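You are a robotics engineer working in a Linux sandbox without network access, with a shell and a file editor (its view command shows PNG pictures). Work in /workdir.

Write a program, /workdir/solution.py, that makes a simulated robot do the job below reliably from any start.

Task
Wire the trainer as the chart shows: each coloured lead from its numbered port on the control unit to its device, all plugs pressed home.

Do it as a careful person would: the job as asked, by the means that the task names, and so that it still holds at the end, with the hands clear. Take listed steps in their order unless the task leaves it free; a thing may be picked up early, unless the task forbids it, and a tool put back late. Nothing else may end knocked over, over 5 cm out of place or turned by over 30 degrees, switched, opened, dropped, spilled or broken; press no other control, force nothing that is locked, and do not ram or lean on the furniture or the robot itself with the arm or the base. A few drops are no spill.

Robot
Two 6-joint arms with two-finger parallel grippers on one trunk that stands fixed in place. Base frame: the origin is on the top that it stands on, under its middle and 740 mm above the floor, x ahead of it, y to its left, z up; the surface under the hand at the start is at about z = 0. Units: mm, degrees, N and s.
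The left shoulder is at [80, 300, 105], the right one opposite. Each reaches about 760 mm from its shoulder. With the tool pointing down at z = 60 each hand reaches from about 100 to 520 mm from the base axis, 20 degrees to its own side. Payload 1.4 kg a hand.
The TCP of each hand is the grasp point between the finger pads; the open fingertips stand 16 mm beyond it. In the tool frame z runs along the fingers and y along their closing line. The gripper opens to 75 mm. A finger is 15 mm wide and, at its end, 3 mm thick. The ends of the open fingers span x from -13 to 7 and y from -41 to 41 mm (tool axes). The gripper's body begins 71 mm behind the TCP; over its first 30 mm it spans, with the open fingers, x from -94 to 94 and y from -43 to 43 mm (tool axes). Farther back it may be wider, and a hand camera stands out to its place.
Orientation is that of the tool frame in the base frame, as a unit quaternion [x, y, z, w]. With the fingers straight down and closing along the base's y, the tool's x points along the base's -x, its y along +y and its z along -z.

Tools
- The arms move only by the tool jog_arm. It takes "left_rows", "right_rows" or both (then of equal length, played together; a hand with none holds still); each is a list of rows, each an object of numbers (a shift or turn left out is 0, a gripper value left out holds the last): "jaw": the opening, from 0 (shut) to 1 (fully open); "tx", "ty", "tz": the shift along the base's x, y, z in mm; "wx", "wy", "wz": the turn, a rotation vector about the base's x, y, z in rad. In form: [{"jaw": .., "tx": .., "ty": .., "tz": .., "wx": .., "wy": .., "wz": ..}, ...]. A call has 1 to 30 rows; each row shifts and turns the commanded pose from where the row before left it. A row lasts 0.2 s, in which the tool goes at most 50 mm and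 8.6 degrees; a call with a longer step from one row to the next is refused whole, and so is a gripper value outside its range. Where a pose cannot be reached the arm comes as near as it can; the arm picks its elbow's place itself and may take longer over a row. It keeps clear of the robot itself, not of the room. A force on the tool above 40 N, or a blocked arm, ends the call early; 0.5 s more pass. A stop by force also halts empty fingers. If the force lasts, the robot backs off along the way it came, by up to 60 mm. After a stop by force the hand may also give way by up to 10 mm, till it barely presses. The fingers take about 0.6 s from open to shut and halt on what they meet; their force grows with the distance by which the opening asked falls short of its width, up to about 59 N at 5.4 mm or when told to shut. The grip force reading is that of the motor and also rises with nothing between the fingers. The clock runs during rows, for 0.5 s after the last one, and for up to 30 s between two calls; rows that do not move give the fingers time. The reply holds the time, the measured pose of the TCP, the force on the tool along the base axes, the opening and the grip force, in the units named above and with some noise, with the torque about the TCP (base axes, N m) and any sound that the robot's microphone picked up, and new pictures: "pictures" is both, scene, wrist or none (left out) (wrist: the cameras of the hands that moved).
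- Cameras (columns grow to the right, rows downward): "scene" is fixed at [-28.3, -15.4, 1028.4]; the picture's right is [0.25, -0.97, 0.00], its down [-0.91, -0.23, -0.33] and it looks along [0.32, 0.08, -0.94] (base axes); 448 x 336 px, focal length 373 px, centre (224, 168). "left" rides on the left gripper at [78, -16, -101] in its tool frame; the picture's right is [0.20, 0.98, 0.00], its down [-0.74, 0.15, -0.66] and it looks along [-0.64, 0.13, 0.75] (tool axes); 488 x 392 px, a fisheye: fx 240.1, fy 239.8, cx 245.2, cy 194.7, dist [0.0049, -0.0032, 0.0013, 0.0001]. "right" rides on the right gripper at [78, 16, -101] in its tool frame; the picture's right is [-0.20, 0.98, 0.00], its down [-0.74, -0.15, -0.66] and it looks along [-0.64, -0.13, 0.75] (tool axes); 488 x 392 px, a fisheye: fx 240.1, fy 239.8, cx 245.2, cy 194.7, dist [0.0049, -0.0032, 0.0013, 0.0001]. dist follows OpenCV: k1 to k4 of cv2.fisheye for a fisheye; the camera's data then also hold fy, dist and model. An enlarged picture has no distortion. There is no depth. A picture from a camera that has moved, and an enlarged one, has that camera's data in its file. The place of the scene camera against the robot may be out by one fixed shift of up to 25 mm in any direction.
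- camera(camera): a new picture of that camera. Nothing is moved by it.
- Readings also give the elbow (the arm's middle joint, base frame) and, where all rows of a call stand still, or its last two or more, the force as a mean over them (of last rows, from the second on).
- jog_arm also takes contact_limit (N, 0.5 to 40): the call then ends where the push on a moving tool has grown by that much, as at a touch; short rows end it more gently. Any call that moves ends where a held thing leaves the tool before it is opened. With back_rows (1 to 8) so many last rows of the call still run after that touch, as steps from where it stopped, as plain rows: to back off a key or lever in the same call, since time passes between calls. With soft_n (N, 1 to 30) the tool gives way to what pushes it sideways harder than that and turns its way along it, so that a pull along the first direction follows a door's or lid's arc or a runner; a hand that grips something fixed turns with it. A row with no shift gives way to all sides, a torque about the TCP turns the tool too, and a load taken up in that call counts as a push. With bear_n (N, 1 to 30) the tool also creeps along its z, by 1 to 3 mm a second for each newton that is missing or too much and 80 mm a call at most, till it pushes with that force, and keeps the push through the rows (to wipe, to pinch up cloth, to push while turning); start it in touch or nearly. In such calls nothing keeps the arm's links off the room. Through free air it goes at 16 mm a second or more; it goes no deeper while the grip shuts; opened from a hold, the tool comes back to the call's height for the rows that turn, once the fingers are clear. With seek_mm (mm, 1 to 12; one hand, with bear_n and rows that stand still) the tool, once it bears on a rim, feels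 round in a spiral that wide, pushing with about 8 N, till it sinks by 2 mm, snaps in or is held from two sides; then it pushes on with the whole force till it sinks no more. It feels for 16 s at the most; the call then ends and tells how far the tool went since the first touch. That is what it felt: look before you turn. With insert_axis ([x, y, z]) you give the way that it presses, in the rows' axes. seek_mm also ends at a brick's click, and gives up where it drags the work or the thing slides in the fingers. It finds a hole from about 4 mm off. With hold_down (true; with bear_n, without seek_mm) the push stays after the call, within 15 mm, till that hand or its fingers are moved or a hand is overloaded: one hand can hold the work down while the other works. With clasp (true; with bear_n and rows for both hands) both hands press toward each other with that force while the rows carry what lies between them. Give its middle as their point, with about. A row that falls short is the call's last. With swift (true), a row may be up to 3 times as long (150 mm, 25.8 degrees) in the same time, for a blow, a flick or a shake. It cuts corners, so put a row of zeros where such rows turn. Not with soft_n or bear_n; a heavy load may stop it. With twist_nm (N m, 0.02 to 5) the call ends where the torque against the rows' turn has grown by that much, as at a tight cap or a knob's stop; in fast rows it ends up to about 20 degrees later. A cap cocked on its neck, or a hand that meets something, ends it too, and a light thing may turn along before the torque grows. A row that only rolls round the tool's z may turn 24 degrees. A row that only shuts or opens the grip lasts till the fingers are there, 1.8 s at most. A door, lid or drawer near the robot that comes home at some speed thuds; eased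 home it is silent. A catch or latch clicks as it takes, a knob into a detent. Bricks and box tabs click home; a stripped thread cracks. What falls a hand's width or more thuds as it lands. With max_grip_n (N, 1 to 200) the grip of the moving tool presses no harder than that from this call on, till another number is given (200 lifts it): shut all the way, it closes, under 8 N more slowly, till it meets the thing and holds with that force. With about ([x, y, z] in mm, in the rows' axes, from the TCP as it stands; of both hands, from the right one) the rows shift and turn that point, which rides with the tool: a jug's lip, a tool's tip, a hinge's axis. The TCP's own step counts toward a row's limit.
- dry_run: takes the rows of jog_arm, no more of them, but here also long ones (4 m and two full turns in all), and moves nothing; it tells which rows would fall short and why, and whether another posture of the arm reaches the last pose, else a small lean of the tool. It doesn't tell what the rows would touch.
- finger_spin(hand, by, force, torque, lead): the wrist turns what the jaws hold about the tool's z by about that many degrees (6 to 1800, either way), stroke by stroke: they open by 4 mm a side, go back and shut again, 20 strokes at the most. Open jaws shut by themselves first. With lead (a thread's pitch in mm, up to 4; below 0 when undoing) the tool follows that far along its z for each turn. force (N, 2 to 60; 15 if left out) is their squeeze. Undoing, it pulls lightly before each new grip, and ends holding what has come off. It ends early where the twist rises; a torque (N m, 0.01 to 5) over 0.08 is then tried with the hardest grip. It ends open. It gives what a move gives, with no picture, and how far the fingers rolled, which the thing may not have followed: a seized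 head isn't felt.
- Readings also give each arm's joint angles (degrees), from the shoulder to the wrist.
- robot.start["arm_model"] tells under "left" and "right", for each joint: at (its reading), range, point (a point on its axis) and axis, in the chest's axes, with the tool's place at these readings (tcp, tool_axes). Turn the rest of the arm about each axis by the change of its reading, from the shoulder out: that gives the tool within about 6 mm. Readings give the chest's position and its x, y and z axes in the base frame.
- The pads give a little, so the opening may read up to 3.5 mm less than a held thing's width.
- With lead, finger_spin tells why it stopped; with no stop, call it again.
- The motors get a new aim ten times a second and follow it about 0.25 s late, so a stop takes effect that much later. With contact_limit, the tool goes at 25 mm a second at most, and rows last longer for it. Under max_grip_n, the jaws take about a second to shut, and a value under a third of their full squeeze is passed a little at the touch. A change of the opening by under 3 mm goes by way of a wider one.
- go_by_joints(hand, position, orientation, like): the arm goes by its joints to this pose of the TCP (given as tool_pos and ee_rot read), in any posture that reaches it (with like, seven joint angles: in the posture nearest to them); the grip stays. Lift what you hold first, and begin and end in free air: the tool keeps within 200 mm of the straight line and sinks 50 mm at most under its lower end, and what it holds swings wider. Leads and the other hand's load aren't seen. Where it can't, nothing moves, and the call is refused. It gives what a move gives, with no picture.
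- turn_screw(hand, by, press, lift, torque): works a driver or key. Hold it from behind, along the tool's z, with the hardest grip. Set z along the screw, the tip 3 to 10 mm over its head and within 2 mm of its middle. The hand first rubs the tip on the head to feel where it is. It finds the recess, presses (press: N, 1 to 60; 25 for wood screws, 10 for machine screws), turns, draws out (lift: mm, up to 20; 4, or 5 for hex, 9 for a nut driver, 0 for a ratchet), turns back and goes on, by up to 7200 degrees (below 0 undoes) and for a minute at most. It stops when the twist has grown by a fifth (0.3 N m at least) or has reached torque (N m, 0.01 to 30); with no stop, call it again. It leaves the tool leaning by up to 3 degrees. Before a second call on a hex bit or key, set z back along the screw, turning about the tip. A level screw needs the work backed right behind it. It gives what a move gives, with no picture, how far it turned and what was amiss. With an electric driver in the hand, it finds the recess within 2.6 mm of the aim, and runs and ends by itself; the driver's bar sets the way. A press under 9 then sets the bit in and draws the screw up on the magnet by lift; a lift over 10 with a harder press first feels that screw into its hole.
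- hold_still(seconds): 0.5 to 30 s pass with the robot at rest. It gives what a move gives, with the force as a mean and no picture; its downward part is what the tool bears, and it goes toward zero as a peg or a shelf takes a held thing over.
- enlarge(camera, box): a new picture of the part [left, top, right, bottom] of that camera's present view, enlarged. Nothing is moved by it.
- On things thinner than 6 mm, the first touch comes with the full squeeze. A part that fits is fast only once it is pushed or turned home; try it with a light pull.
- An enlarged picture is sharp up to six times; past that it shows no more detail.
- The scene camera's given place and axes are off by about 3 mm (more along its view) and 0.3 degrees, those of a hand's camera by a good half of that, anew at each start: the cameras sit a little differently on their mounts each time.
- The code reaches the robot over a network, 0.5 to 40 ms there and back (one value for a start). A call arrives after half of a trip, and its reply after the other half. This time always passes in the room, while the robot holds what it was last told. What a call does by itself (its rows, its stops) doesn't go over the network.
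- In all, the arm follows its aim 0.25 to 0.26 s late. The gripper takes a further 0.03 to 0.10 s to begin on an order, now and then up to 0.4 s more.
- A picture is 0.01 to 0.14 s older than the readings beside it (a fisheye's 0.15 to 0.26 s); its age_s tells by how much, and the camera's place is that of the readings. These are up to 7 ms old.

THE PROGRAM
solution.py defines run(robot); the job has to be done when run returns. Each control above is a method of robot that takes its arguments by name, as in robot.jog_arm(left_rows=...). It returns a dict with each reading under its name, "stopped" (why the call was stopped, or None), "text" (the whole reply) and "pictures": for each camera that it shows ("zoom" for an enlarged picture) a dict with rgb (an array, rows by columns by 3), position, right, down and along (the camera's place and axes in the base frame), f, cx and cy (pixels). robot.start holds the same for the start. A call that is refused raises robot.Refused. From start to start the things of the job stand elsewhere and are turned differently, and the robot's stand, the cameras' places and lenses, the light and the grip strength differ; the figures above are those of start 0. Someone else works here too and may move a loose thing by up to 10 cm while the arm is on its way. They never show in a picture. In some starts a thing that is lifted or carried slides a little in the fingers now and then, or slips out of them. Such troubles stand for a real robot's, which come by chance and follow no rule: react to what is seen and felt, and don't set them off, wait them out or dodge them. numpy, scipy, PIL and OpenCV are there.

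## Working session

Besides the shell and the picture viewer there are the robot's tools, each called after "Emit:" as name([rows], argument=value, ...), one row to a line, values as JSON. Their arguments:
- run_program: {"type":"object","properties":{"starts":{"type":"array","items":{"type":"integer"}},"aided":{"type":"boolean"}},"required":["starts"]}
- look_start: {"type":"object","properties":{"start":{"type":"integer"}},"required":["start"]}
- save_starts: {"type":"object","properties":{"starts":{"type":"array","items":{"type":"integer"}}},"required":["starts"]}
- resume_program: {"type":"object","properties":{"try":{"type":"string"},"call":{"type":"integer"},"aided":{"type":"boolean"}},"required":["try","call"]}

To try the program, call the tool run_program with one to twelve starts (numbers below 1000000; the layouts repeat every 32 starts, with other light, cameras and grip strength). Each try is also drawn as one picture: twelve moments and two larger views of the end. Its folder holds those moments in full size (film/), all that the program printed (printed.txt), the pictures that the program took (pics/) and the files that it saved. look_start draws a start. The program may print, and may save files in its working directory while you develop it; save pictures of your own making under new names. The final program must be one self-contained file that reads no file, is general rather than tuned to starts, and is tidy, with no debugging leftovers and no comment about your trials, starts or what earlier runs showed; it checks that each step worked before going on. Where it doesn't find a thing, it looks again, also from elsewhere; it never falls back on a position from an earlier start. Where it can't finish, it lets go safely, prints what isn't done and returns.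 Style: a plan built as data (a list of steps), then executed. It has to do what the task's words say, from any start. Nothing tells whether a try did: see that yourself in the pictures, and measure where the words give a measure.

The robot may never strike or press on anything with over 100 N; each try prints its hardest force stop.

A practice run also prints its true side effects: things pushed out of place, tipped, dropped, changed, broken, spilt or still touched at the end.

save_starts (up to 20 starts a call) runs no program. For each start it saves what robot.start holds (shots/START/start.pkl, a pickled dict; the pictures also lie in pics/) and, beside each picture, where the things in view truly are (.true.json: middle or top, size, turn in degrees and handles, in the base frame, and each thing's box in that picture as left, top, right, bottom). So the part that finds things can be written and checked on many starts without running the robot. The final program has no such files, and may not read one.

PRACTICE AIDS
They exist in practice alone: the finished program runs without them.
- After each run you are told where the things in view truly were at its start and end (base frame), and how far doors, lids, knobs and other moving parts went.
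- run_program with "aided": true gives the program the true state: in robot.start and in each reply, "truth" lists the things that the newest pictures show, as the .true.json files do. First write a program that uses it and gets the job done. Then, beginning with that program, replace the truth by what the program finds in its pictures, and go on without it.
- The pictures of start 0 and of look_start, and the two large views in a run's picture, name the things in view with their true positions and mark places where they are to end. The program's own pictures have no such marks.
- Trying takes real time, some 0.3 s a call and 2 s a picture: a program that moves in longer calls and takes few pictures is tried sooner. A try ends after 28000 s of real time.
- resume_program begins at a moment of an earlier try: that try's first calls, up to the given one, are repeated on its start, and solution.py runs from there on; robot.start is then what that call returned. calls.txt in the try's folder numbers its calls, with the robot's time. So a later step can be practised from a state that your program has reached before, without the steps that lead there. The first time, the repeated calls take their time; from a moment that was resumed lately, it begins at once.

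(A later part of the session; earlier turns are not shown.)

View /workdir/view/a.png

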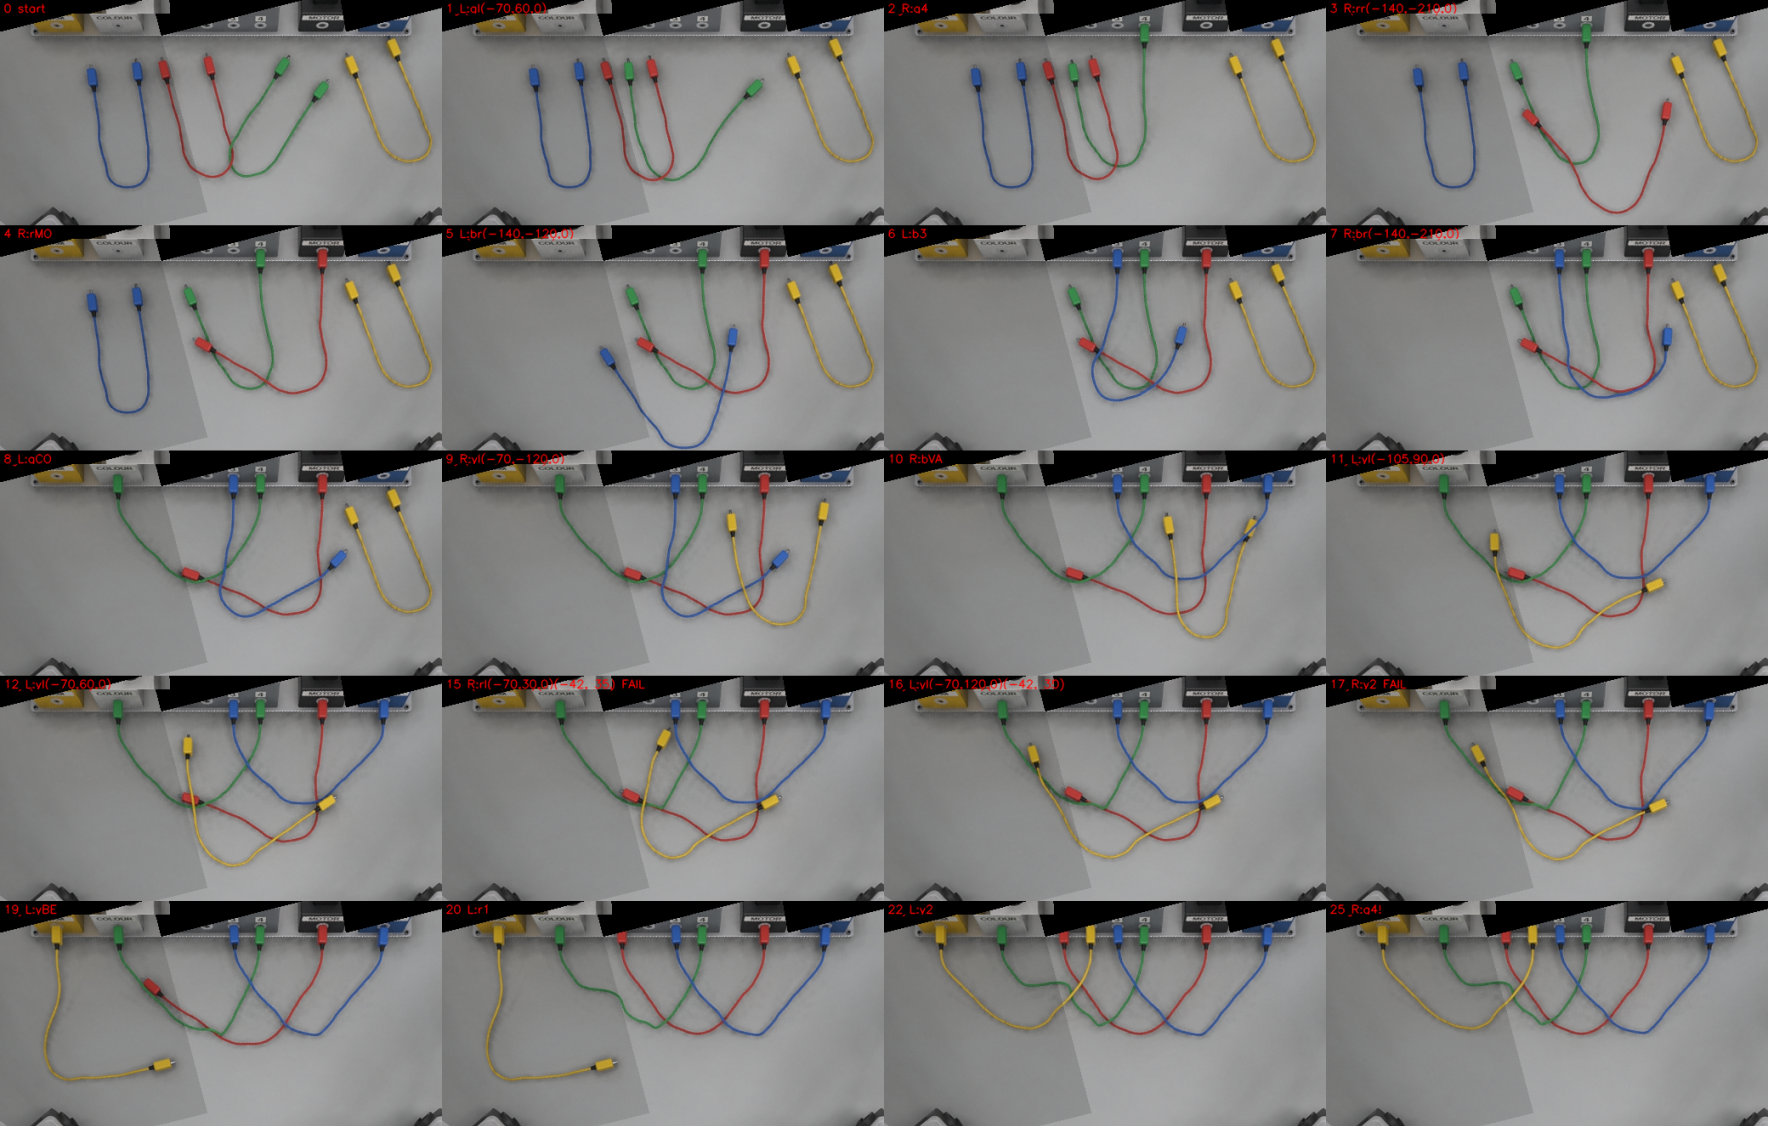

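```bash
cd /workdir && cp -r src src_037 && wc -l src/*.py && cat src/a_base.py src/c_arm.py
```

```text
  152 src/a_base.py
  124 src/b_face.py
  124 src/c_arm.py
  144 src/d_plug.py
  146 src/e_hand.py
  315 src/f_work.py
  284 src/g_plan.py
  102 src/g_view.py
  191 src/h_run.py
 1582 total
"""Wires the trainer as its chart shows.

The hands' readings are degrees and millimetres off, so each hand measures its true pose with its own
camera against the trainer's front face. Unless said otherwise, poses are 4 x 4 matrices in the trainer
frame: origin on the table under the middle of the four ports, x into the face, y to the left, z up.
"""
import collections
import functools
import itertools

import cv2
import numpy as np
from scipy.spatial.distance import cdist
from scipy.spatial.transform import Rotation
from scipy.special import expit

CHART = [("red", "1", "MOTOR"), ("yellow", "2", "BEAM"), ("blue", "3", "VALVE"), ("green", "4", "COLOUR")]
SOCKET_Y = {"BEAM": 280.0, "COLOUR": 175.0, "1": 69.0, "2": 23.0, "3": -23.0, "4": -69.0,
            "MOTOR": -175.0, "VALVE": -280.0}
SOCKET_Z = 34.0
HOLE_R, RING_INNER_R, RING_OUTER_R = 3.25, 5.9, 10.4


# ---------------------------------------------------------------- geometry

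def frame(rotation=np.eye(3), origin=(0, 0, 0)):
    result = np.eye(4)
    result[:3, :3], result[:3, 3] = rotation, origin
    return result


def turn(vector):
    return cv2.Rodrigues(np.asarray(vector, float))[0]


def turn_vector(rotation):
    return Rotation.from_matrix(rotation).as_rotvec()


def placed(x=0.0, y=0.0, z=0.0, yaw=0.0, pitch=0.0, roll=0.0):
    return frame(Rotation.from_euler("ZYX", [yaw, pitch, roll], degrees=True).as_matrix(), (x, y, z))


def inverse(pose):
    return frame(pose[:3, :3].T, -pose[:3, :3].T @ pose[:3, 3])


def carry(pose, points):
    return np.asarray(points, float) @ pose[:3, :3].T + pose[:3, 3]


def shifted(pose, step):
    """The pose moved by step[:3] and turned about its own origin by step[3:]."""
    step = np.r_[step, np.zeros(6 - len(step))]
    return frame(turn(step[3:]) @ pose[:3, :3], pose[:3, 3] + step[:3])


def step_between(a, b):
    return np.r_[b[:3, 3] - a[:3, 3], turn_vector(b[:3, :3] @ a[:3, :3].T)]


def yaw_of(pose):
    return np.degrees(np.arctan2(pose[1, 0], pose[0, 0]))


def wrapped(degrees):
    return (degrees + 180) % 360 - 180


def unit(vectors):
    return vectors / (np.linalg.norm(vectors, axis=-1, keepdims=True) + 1e-12)


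# ---------------------------------------------------------------- pictures

class Picture:
    """One picture with its lens. Points are given in the camera's frame."""

    def __init__(self, data, balance=None):
        rgb = np.asarray(data["rgb"], np.float32)
        if balance is None:
            lit = rgb[(rgb.min(2) > 50) & (rgb.max(2) < 245)]
            balance = 1 / np.median(lit / lit.mean(1, keepdims=True), axis=0) if len(lit) else np.ones(3, np.float32)
        self.balance, self.rgb = balance, rgb * balance
        self.grey = cv2.GaussianBlur(0.7 * self.rgb.mean(2) + 0.3 * self.rgb.min(2), (0, 0), 0.6)
        self.size = np.array(self.rgb.shape[1::-1])
        self.focal = np.array([data["f"], data.get("fy", data["f"])])
        self.centre = np.array([data["cx"], data["cy"]])
        self.dist = data["dist"] if data.get("model") == "fisheye" else None
        axes = Rotation.from_matrix(np.array([data["right"], data["down"], data["along"]]).T)
        self.reading = frame(axes.as_matrix(), data["position"])

    def project(self, points):
        if self.dist is None:
            scale = 1 / np.maximum(points[..., 2], 1.0)
        else:
            radius = np.hypot(points[..., 0], points[..., 1]) + 1e-9
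            angle = np.arctan2(radius, points[..., 2])
            scale = angle * np.polyval(np.r_[self.dist[::-1], 1.0], angle ** 2) / radius
        return points[..., :2] * scale[..., None] * self.focal + self.centre

    def shows(self, pixels, margin=2):
        inside = ((pixels > margin) & (pixels < self.size - margin)).all(-1)
        if self.dist is not None:
            inside &= np.linalg.norm((pixels - self.centre) / self.focal, axis=-1) < 1.03
        return inside

    @staticmethod
    def sample(image, pixels, interpolation=cv2.INTER_LINEAR):
        grid = np.clip(pixels - 0.5, -9, 4000).astype(np.float32)
        return cv2.remap(image, grid[..., 0], grid[..., 1], interpolation, borderMode=cv2.BORDER_REPLICATE)


def find_edges(picture, image, points, normals, tangents, reach, least):
    """Looks up to `reach` mm across model edges for the steepest rise of a grey image along the normals,
    or for the steepest change of a coloured one.

    Returns the pixels found, the edges' normals in the picture, pixels per mm and which were found.
    """
    pixels = picture.project(points)
    along = picture.project(points + 0.05 * tangents) - pixels
    across = unit(np.c_[-along[:, 1], along[:, 0]])
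    scale = ((picture.project(points + 0.05 * normals) - pixels) * across).sum(1) / 0.05
    across *= np.sign(scale)[:, None]
    scale = np.abs(scale) + 1e-6
    spacing = np.maximum(reach * scale, 1.5) / 10
    line = pixels[:, None] + across[:, None] * (spacing[:, None] * np.arange(-12, 13))[..., None]
    profile = picture.sample(image, line, cv2.INTER_CUBIC)
    if profile.ndim == 3:
        profile = (profile * unit(profile[:, -4:].mean(1) - profile[:, :4].mean(1))[:, None]).sum(2)
    rise = (profile[:, 2:] - profile[:, :-2]) / (2 * spacing[:, None])
    rows, peak = np.arange(len(points)), rise[:, 1:-1].argmax(1) + 1
    before, top, after = rise[rows, peak - 1], rise[rows, peak], rise[rows, peak + 1]
    found = (top > least) & (top >= before) & (top >= after) & picture.shows(line).all(1)
    offset = peak - 11 + np.clip((before - after) / (2 * (before - 2 * top + after) - 1e-9), -1, 1)
    return pixels + across * (offset * spacing)[:, None], across, scale, found


def robust_fit(misfit, covariance, start=None, worth=1.0, rounds=4):
    """Gauss-Newton with a prior round zero. Misfits are in units of their noise, and outliers fade.

    Returns the best step, the misfits that are left, and the step's covariance.
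    """
    root = np.linalg.cholesky(covariance)
    x = np.zeros(len(root)) if start is None else np.linalg.solve(root, start)
    for _ in range(rounds):
        now = misfit(root @ x)
        slope = np.stack([(misfit(root @ (x + d)) - now) / 1e-3 for d in np.eye(len(x)) * 1e-3], 1)
        weighted = worth * slope.T / (1 + (now / 2) ** 2) ** 2
        normal = weighted @ slope + np.eye(len(x))
        x = x - np.linalg.solve(normal, weighted @ now + x)
    return root @ x, misfit(root @ x), root @ np.linalg.inv(normal) @ root.T


# ---------------------------------------------------------------- the arms

JOINTS = [0, 1, 3, 4, 5, 6]
DEAD_BAND = np.radians([0.45, 1.15, 1.0, 0.8, 0.8, 0.7])
PLAY = np.radians([0.18, 0.1, 0.1, 0.09, 0.1, 0.06])
STIFFNESS = 1000 * np.array([80, 80, 80, 10, 10, 10.0])
LIMIT_MARGIN = np.radians(1.5)
FULL_OPENING = 75.0
FOOT_X, FOOT_TOP, FOOT_RADIUS = 28.0, 63.0, 109.0
ROW_KEYS = ("tx", "ty", "tz", "wx", "wy", "wz")


def tool_pose(x, y, z, yaw, tilt):
    """Fingers down, closing across the heading `yaw`, and swung ahead by `tilt`."""
    return placed(x, y, z, yaw, 180 - tilt)


class Arm:
    """Kinematics and motion of one arm. Poses are in the base frame, as the motors read them."""

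    def __init__(self, robot, side):
        self.robot, self.side, self.sign = robot, side, 1 if side == "left" else -1
        model, chest = robot.start["arm_model"][side], np.array(robot.start["chest position"])
        self.zero = np.radians(model["at"])[JOINTS]
        self.limits = np.radians(model["range"])[JOINTS]
        self.pivots = np.array(model["point"])[JOINTS] + chest
        self.axes = unit(np.array(model["axis"])[JOINTS])
        self.home = frame(Rotation.from_matrix(np.array(model["tool_axes"]).T).as_matrix(), model["tcp"] + chest)
        self.mount = inverse(self.home) @ Picture(robot.start["pictures"][side]).reading
        self.joints, self.sounds, self.astray = self.zero, set(), False
        self.note(robot.start)
        self.aim = self.motors
        self.lead = np.array([-DEAD_BAND, DEAD_BAND])

    def forward(self, joints):
        """The tool's pose and its Jacobian."""
        link, pivots, axes = np.eye(4), [], []
        for pivot, axis, angle in zip(self.pivots, self.axes, joints - self.zero):
            pivots.append(carry(link, pivot))
            axes.append(link[:3, :3] @ axis)
            rotation = turn(axis * angle)
            link = link @ frame(rotation, pivot - rotation @ pivot)
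        pose = link @ self.home
        return pose, np.r_[np.cross(axes, pose[:3, 3] - pivots).T, np.transpose(axes)]

    def solve(self, pose, joints=None, margin=0.0):
        """Joint angles that come as near to a pose as their limits allow, and by how many mm they miss it."""
        low, high = (self.limits + (margin, -margin)).T
        joints = np.clip(self.zero if joints is None else joints, low, high)
        weights = np.array([1, 1, 1, 100, 100, 100.0])
        for _ in range(40):
            reached, slope = self.forward(joints)
            miss, slope = step_between(reached, pose) * weights, slope * weights[:, None]
            slope[:, np.where(slope.T @ miss < 0, joints <= low, joints >= high)] = 0
            change = np.linalg.solve(slope.T @ slope + 20 * np.eye(6), slope.T @ miss)
            if abs(change).max() < 3e-6:
                break
            joints = np.clip(joints + change * min(1, 0.4 / abs(change).max()), low, high)
        return joints, np.linalg.norm(miss)

    def note(self, reply):
        pose = frame(Rotation.from_quat(reply[self.side + "_ee_rot"]).as_matrix(), reply[self.side + "_tool_pos"])
        self.motors = self.solve(pose, np.radians(reply[self.side + "_joint angles"])[JOINTS])[0]
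        self.joints = np.clip(self.joints, self.motors - PLAY, self.motors + PLAY)
        self.opening = reply[self.side + "_grip_width"]
        self.sounds |= {sound for sound in ("snap", "pop") if sound in str(reply.get("heard"))}
        self.reply = reply

    def off_foot(self, pose, margin=0):
        """The shift that keeps the back of the hand's camera off the arm's own foot."""
        back = carry(pose, (114, -21 * self.sign, -94))
        away = back - (FOOT_X, self.pivots[0, 1], min(back[2], FOOT_TOP))
        return unit(away) * max(FOOT_RADIUS + margin - np.linalg.norm(away), 0)

    def play(self, rows):
        """Plays rows. After one that falls short the aim is only roughly known, which `astray` tells."""
        for first in range(0, len(rows), 30):
            self.note(self.robot.jog_arm(**{self.side + "_rows": rows[first:first + 30]}))
            short = "out of reach" in self.reply["text"]
            if self.reply["stopped"] or short:
                self.aim, self.astray = self.motors, short
                return False
        return True

    def glide(self, aims, stride=25.0, rest=2):
        """Moves the aim through the poses of these joint angles, `stride` mm a row, as straight as the arm can."""
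        def divided(poses, length):
            for start, end in itertools.pairwise(poses):
                step = step_between(start, end)
                count = int(max(np.linalg.norm(step[:3]), 240 * np.linalg.norm(step[3:])) / length) + 1
                yield from (shifted(start, step * part / count) for part in range(1, count + 1))
        goals = [self.forward(aim)[0] for aim in [self.aim, *aims]]
        way = goals[:1]
        for pose in divided(goals, stride):
            self.aim = self.solve(shifted(pose, self.off_foot(pose)), self.aim, LIMIT_MARGIN)[0]
            way.append(self.forward(self.aim)[0])
        steps = [step_between(a, b) for a, b in itertools.pairwise([way[0], *divided(way, 35.5)])]
        return self.play([dict(zip(ROW_KEYS, step.tolist())) for step in steps] + [{"tx": 0.0}] * rest)

    def swing(self, joints):
        """Goes to these joint angles through free air, by the robot's own way where the straight one fails."""
        if not self.glide([joints], 35.0) or self.astray or abs(self.aim - joints).max() > 0.1:
            pose = self.forward(joints)[0]
            self.note(self.robot.go_by_joints(hand=self.side, position=pose[:3, 3].tolist(),
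                                              orientation=Rotation.from_matrix(pose[:3, :3]).as_quat().tolist(),
                                              like=np.degrees(np.insert(joints, 2, 0)).tolist()))
            self.aim, self.astray = self.motors if self.reply["stopped"] else joints, False

    def led(self, joints, since):
        """The aim that brings the joints from `since` to these angles against their friction."""
        share = np.clip((joints - since) / np.radians(0.4) + 0.5, 0, 1)
        return joints + self.lead[0] + share * (self.lead[1] - self.lead[0])

    def steer(self, joints, stride=25.0):
        """One move to these joint angles. Learns from it by how much the aim has to lead each joint."""
        before = self.joints
        if not self.glide([self.led(joints, before)], stride):
            return False
        lag = np.clip(self.aim - self.joints, -2.5 * DEAD_BAND, 2.5 * DEAD_BAND)
        for way, sign in enumerate((-1, 1)):
            self.lead[way] += 0.35 * (lag - self.lead[way]) * (sign * (self.joints - before) > np.radians(0.7))
        return True
```

```bash
cd /workdir && cat src/b_face.py src/d_plug.py
```

```text
# ---------------------------------------------------------------- the trainer's face

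def face_labels():
    """Each label as middle y, middle z, half width and half height."""
    labels = {"unit": (0.0, SOCKET_Z + 47.9, 45.0, 7.0)}
    for name, y in SOCKET_Y.items():
        labels[name] = (y, SOCKET_Z + 22.9, 8.5, 8.5) if name.isdigit() else (y, SOCKET_Z + 25.9, 36.0, 7.0)
    return labels


def face_edges():
    """Points on the outlines of holes, rings and labels, with normals that point to the brighter side.

    BEAM has only the white COLOUR device beside it, so its ring has more points and its sides count too.
    """
    sides = list(itertools.product((-1, 1), range(13, 62, 3)))
    points = [(2, SOCKET_Y["BEAM"] + 39.55 * side, z) for side, z in sides]
    normals, wide = [(0, side, 0) for side, _ in sides], [True] * len(sides)
    for name, y in SOCKET_Y.items():
        circles = [(HOLE_R, 1, 12)]
        if name != "COLOUR":
            circles += [(RING_INNER_R, 1, 14), (RING_OUTER_R, -1, 24)]
        for radius, side, count in circles:
            for angle in np.arange(0, count, 0.5 if name == "BEAM" else 1) * 2 * np.pi / count:
                way = np.array([0, np.cos(angle), np.sin(angle)])
                points.append((0, y, SOCKET_Z) + radius * way)
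                normals.append(side * way)
                wide.append(radius != RING_INNER_R)
    for name, (y, z, width, height) in face_labels().items():
        if name == "COLOUR":
            continue
        for side in (-1, 1):
            across = np.linspace(-1, 1, 6 if name.isdigit() else 14) * (width - 1.5)
            upward = np.linspace(-1, 1, 6) * (height - 1.5)
            points += [(0, y + d, z + side * height) for d in across] + [(0, y + side * width, z + d) for d in upward]
            normals += [(0, 0, -side)] * len(across) + [(0, -side, 0)] * len(upward)
            wide += [True] * (len(across) + len(upward))
    return np.array(points, float), np.array(normals, float), np.array(wide)


def face_contrast(rgb, valid):
    """Fine brightness contrast and coarse yellow-blue contrast of a flattened picture."""
    def blurred(image, width):
        return cv2.GaussianBlur(image * valid, (0, 0), width) / (cv2.GaussianBlur(valid, (0, 0), width) + 1e-3)
    level = np.log(rgb + 25)
    fine = blurred(level.mean(2), 0.7) - blurred(level.mean(2), 3)
    fine /= np.sqrt(blurred(fine ** 2, 5)) + 0.06
    tint = level[..., 0] - level[..., 2]
    return np.dstack([fine, np.clip(tint - np.median(tint), -0.8, 0.8) * 0.4]).astype(np.float32) * valid[..., None]


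def face_grid(margin_y=0, margin_z=0):
    """Points 2 mm apart on the plane of the face."""
    y, z = np.meshgrid(np.arange(324 + margin_y, -325 - margin_y, -2.0), np.arange(94 + margin_z, 11 - margin_z, -2.0))
    return np.stack([0 * y, y, z], -1)


def face_pattern():
    """How the face looks from the front, and which points of face_grid belong to it."""
    _, y, z = np.moveaxis(face_grid(), -1, 0)
    rgb, solid = np.full(y.shape + (3,), 130, np.float32), np.zeros(y.shape, np.float32)
    paints = {"BEAM": (170, 130, 15), "COLOUR": (165, 165, 165), "MOTOR": (35, 35, 35), "VALVE": (25, 65, 120)}
    for middle, width, top, paint in [(0, 99, 92, (85, 88, 92))] + [(SOCKET_Y[n], 39, 71, p) for n, p in paints.items()]:
        box = (abs(y - middle) < width) & (z < top)
        rgb[box], solid[box] = paint, 1
    for middle, level, width, height in face_labels().values():
        rgb[(abs(y - middle) < width) & (abs(z - level) < height)] = 170
        rgb[(abs(y - middle) < 0.65 * width - 2) & (abs(z - level) < 0.65 * height)] = 105
    for middle in SOCKET_Y.values():
        radius = np.hypot(y - middle, z - SOCKET_Z)
        rgb[(radius > RING_INNER_R) & (radius < RING_OUTER_R)] = 150
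        rgb[radius < HOLE_R] = 40
    return face_contrast(rgb, solid), solid


FACE_POINTS, FACE_NORMALS, FACE_WIDE = face_edges()
FACE_PATTERN, FACE_SOLID = face_pattern()


def match_face(picture, hidden, guesses, margin_y, margin_z):
    """Slides the face's pattern over the picture from each guess; gives the camera poses, best first."""
    grid, rated = face_grid(margin_y, margin_z), []
    smooth = cv2.GaussianBlur(picture.rgb, (0, 0), 0.7)
    for guess in guesses:
        pixels = picture.project(carry(inverse(guess), grid))
        valid = picture.shows(pixels) * (1 - picture.sample(hidden, pixels))
        seen = face_contrast(picture.sample(smooth, pixels), valid.astype(np.float32))
        score = cv2.matchTemplate(seen, FACE_PATTERN, cv2.TM_CCORR)
        energy = cv2.matchTemplate((seen ** 2).sum(2), FACE_SOLID, cv2.TM_CCORR)
        score /= np.sqrt(np.abs(energy) + 100)
        row, column = np.unravel_index(score.argmax(), score.shape)
        rated.append((score.max(), shifted(guess, [0, 2 * column - margin_y, 2 * row - margin_z])))
    return [camera for _, camera in sorted(rated, key=lambda entry: -entry[0])]


def fit_face(pictures, hidden, expected, covariance, camera, reaches):
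    """Fits the camera's pose, from `camera` on, to the face's edges in pictures taken from one place.

    Returns the pose, its covariance, how many edge points agree with it, and their share of those in view.
    """
    for reach in reaches:
        chosen = FACE_WIDE | (reach < 1.6)
        points, normals = FACE_POINTS[chosen], FACE_NORMALS[chosen]
        local = carry(inverse(camera), points)
        ways = normals @ camera[:3, :3], np.cross(normals, [1, 0, 0]) @ camera[:3, :3]
        unseen = pictures[0].sample(hidden, pictures[0].project(local)[None])[0] < 0.01
        matches, in_view = [], 0
        for picture in sorted(pictures, key=lambda p: -p.focal[0]):
            pixels, across, scale, found = find_edges(picture, picture.grey, local, *ways, reach, 1.5)
            shown = unseen & picture.shows(picture.project(local), 6) & (scale > 0.25)
            unseen, in_view, use = unseen & ~shown, in_view + shown.sum(), shown & found
            noise = np.hypot(0.3, 0.35 * max(reach - 0.6, 0) * scale)
            matches.append((picture, points[use], pixels[use], across[use] / noise[use, None]))

        def misfit(step):
            back = inverse(shifted(expected, step))
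            return np.concatenate([((picture.project(carry(back, model)) - pixels) * across).sum(1)
                                   for picture, model, pixels, across in matches])
        step, rest, left = robust_fit(misfit, covariance, step_between(expected, camera), 0.3, 3)
        camera = shifted(expected, step)
    agreeing = int((abs(rest) < 2).sum())
    return camera, left, agreeing, agreeing / max(1, in_view)


# ---------------------------------------------------------------- plugs

HUES = {"red": 2.0, "yellow": 47.0, "green": 135.0, "blue": 218.0}
BODY_HALF, BODY_LENGTH, BODY_ROUND = 7.5, 30.0, 3.0
PIN_LENGTH, BOOT_LENGTH = 10.0, 11.0


def body_points():
    """The surface of a plug's body. A plug's frame lies in the body's middle, with x along the pin."""
    ways = np.unique(unit(np.array(list(itertools.product((0, 0.5, 1), repeat=3))[1:])).round(6), axis=0)
    corner = np.array([BODY_LENGTH / 2, BODY_HALF, BODY_HALF]) + BODY_ROUND * (ways - 1)
    return np.vstack([corner * signs for signs in itertools.product((-1, 1), repeat=3)])


def round_points(*rings):
    """The surface of a round part of a plug, from pairs of x and radius."""
    angles = np.arange(24) * np.pi / 12
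    return np.vstack([np.c_[np.full(24, x), radius * np.cos(angles), radius * np.sin(angles)] for x, radius in rings])


BODY = body_points()
BOOT = round_points((-BODY_LENGTH / 2, 4.3), (-BODY_LENGTH / 2 - BOOT_LENGTH, 2.9))


def likeness(picture, colour):
    """How much of a lead's colour each pixel has, whatever its shade: from 0 to 1."""
    hue, _, value = cv2.split(cv2.cvtColor(picture.rgb, cv2.COLOR_RGB2HSV))
    chroma = value - picture.rgb.min(2)
    off = abs(wrapped(hue - HUES[colour]))
    share = np.clip((chroma / (value + 25) - 0.08) / 0.27, 0, 1) * np.clip((30 - off) / 12, 0, 1)
    return cv2.GaussianBlur(share, (0, 0), 0.6)


def cover(shape, points):
    """A mask of the points' convex hull."""
    mask = np.zeros(shape, np.float32)
    cv2.fillConvexPoly(mask, cv2.convexHull(np.clip(16 * points, -2e5, 2e5).astype(np.int32)), 1, shift=4)
    return mask


def outline(pose, surface, spacing=1.0):
    """Points of a convex part's outline as a camera sees it in `pose`, with inward normals and tangents."""
    seen = carry(pose, surface)
    order = cv2.convexHull((1000 * seen[:, :2] / seen[:, 2:]).astype(np.float32), returnPoints=False)[:, 0]
    corners = surface[np.r_[order, order[0]]]
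    sight = unit(corners - inverse(pose)[:3, 3])
    run = np.r_[0, np.cumsum(np.linalg.norm(np.cross(np.diff(corners, axis=0), sight[1:]), axis=1) + 1e-6)]
    stops = np.arange(0, run[-1], spacing)
    side = np.searchsorted(run, stops, "right") - 1
    tangents = np.diff(corners, axis=0)[side]
    points = corners[side] + tangents * ((stops - run[side]) / np.diff(run)[side])[:, None]
    normals = unit(np.cross(tangents, sight[side]))
    normals *= np.sign(((surface.mean(0) - points) * normals).sum(1))[:, None]
    return points, normals, np.cross(sight[side], normals)


def lying_plugs(picture, camera, colour, around=(-200, 0), span=(260, 680)):
    """The plugs of one colour that lie on the table, each as its rating (about 1 if clearly seen) and pose."""
    x, y = np.meshgrid(*[middle + np.arange(-half, half) for middle, half in zip(around, span)])
    pixels = picture.project(carry(inverse(camera), np.stack([x, y, 0 * x + BODY_HALF], -1)))
    valid = (picture.shows(pixels) * (x < 4)).astype(np.float32)
    tint = picture.sample(likeness(picture, colour), pixels) * valid
    value = picture.sample(picture.rgb.max(2), pixels)
    dark = np.clip(2.2 - 3.2 * value / np.median(value[valid > 0]), 0, 1) * valid * (1 - tint)
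    left, found, window = tint.copy(), [], (80, 80)
    for _ in range(5):
        _, thickest, _, (column, row) = cv2.minMaxLoc(cv2.GaussianBlur(left, (0, 0), 5)[50:-50, 50:-50])
        if thickest < 0.5:
            break
        near = np.s_[row:row + 100, column:column + 100]
        middle = np.array([x[0, column + 50], y[row + 50, 0]])

        def shadow(pose, surface):
            rays = carry(pose, surface) - camera[:3, 3]
            return cover(window, camera[:2, 3] + rays[:, :2] * (BODY_HALF - camera[2, 3]) / rays[:, 2:] - middle + 40)
        rated = []
        for yaw in range(-180, 180, 10):
            pose = placed(*middle, BODY_HALF, yaw)
            body, boot = shadow(pose, BODY), shadow(pose, BOOT)
            if (camera[:2, 3] - middle) @ pose[:2, 0] > 0:
                boot *= 1 - body
            body *= 1 - boot
            rim = cv2.dilate(body, np.ones((7, 7))) - body
            score = cv2.matchTemplate(left[near], body / body.sum() - 0.7 * rim / rim.sum(), cv2.TM_CCORR)
            score += 0.3 * cv2.matchTemplate(dark[near], boot / (boot.sum() + 8), cv2.TM_CCORR)
            _, best, _, at = cv2.minMaxLoc(score)
            rated.append((best, at, shifted(pose, np.subtract(at, 10)), body))
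        best, at, pose, body = max(rated, key=lambda entry: entry[0])
        left[near][at[1]:at[1] + 80, at[0]:at[0] + 80] *= 1 - cv2.dilate(body, np.ones((5, 5)))
        left[row + 46:row + 55, column + 46:column + 55] = 0
        found.append((best, pose))
    return found


def tail_shows(picture, colour, pose):
    """How clearly a black boot and then the cable show behind a plug that has this pose before the camera."""
    def pixels(xs, ys, z):
        return picture.project(carry(pose, np.stack(np.meshgrid(xs, ys, [z]), -1)[:, :, 0]))
    value = picture.rgb.max(2)
    boot = picture.sample(value, pixels(np.arange(-24, -18), [-1, 0, 1], 1)) < 0.5 * np.median(value)
    cable = picture.sample(likeness(picture, colour), pixels(np.arange(-36, -28), np.arange(-6, 7), -1))
    return (boot.mean() + cable.max(0).mean()) / 2


def plug_edges(pose, held, roll):
    """The outlines of a plug's body and boot that a camera sees when the plug has this pose before it."""
    body, boot = outline(pose, carry(placed(roll=roll), BODY), 0.7), outline(pose, BOOT, 0.7)
    eye = inverse(pose)[:3, 3]
    rays = body[0][:, None] + unit(eye - body[0])[:, None] * np.arange(1, 40)[:, None]
    behind = (rays[..., 0] < -BODY_LENGTH / 2) & (rays[..., 0] > -45)
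    clear = ~(behind & (np.linalg.norm(rays[..., 1:], axis=2) < 4.6)).any(1)
    if held:
        clear &= (body[0][:, 0] < -11.5) | (abs(body[0][:, 1]) < 4.6)
    rays = boot[0][:, None] + unit(eye - boot[0])[:, None] * np.arange(1, 40)[:, None]
    bare = ~(abs(rays) < (BODY_LENGTH / 2, BODY_HALF, BODY_HALF)).all(2).any(1) & (boot[0][:, 0] > -25)
    return [np.vstack([a[clear], b[bare]]) for a, b in zip(body, boot)]


def fit_outlines(picture, image, edges, expected, spread, reaches, start=None):
    """Fits a thing's pose before the camera to its `edges`. `spread` is the doubt in the thing's own axes.

    Returns the pose and the share of its outlines that agree with it.
    """
    covariance = np.diag(np.r_[spread[:3], np.radians(spread[3:])] ** 2)
    step = np.zeros(6) if start is None else step_between(np.eye(4), inverse(expected) @ start)
    for reach in reaches:
        pose = expected @ shifted(np.eye(4), step)
        points, normals, tangents = edges(pose)
        pixels, across, scale, found = find_edges(picture, image, carry(pose, points), normals @ pose[:3, :3].T,
                                                  tangents @ pose[:3, :3].T, reach, 0.8)
        across = across / np.hypot(0.4, (0.08 + 0.3 * (reach - 0.4)) * scale)[:, None]

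        def misfit(trial):
            model = picture.project(carry(expected @ shifted(np.eye(4), trial), points[found]))
            return ((model - pixels[found]) * across[found]).sum(1)
        step, rest, _ = robust_fit(misfit, covariance, step, 0.3, 3)
    return expected @ shifted(np.eye(4), step), (abs(rest) < 2).sum() / len(points)


def fit_plug(picture, expected, spread, held=False, roll=0, reaches=(2.5, 1.8, 1.2, 0.8, 0.5, 0.4)):
    image = cv2.GaussianBlur(picture.rgb - 0.6 * picture.rgb.mean(2, keepdims=True), (0, 0), 1.0)
    return fit_outlines(picture, image, lambda pose: plug_edges(pose, held, roll), expected, spread, reaches)
```

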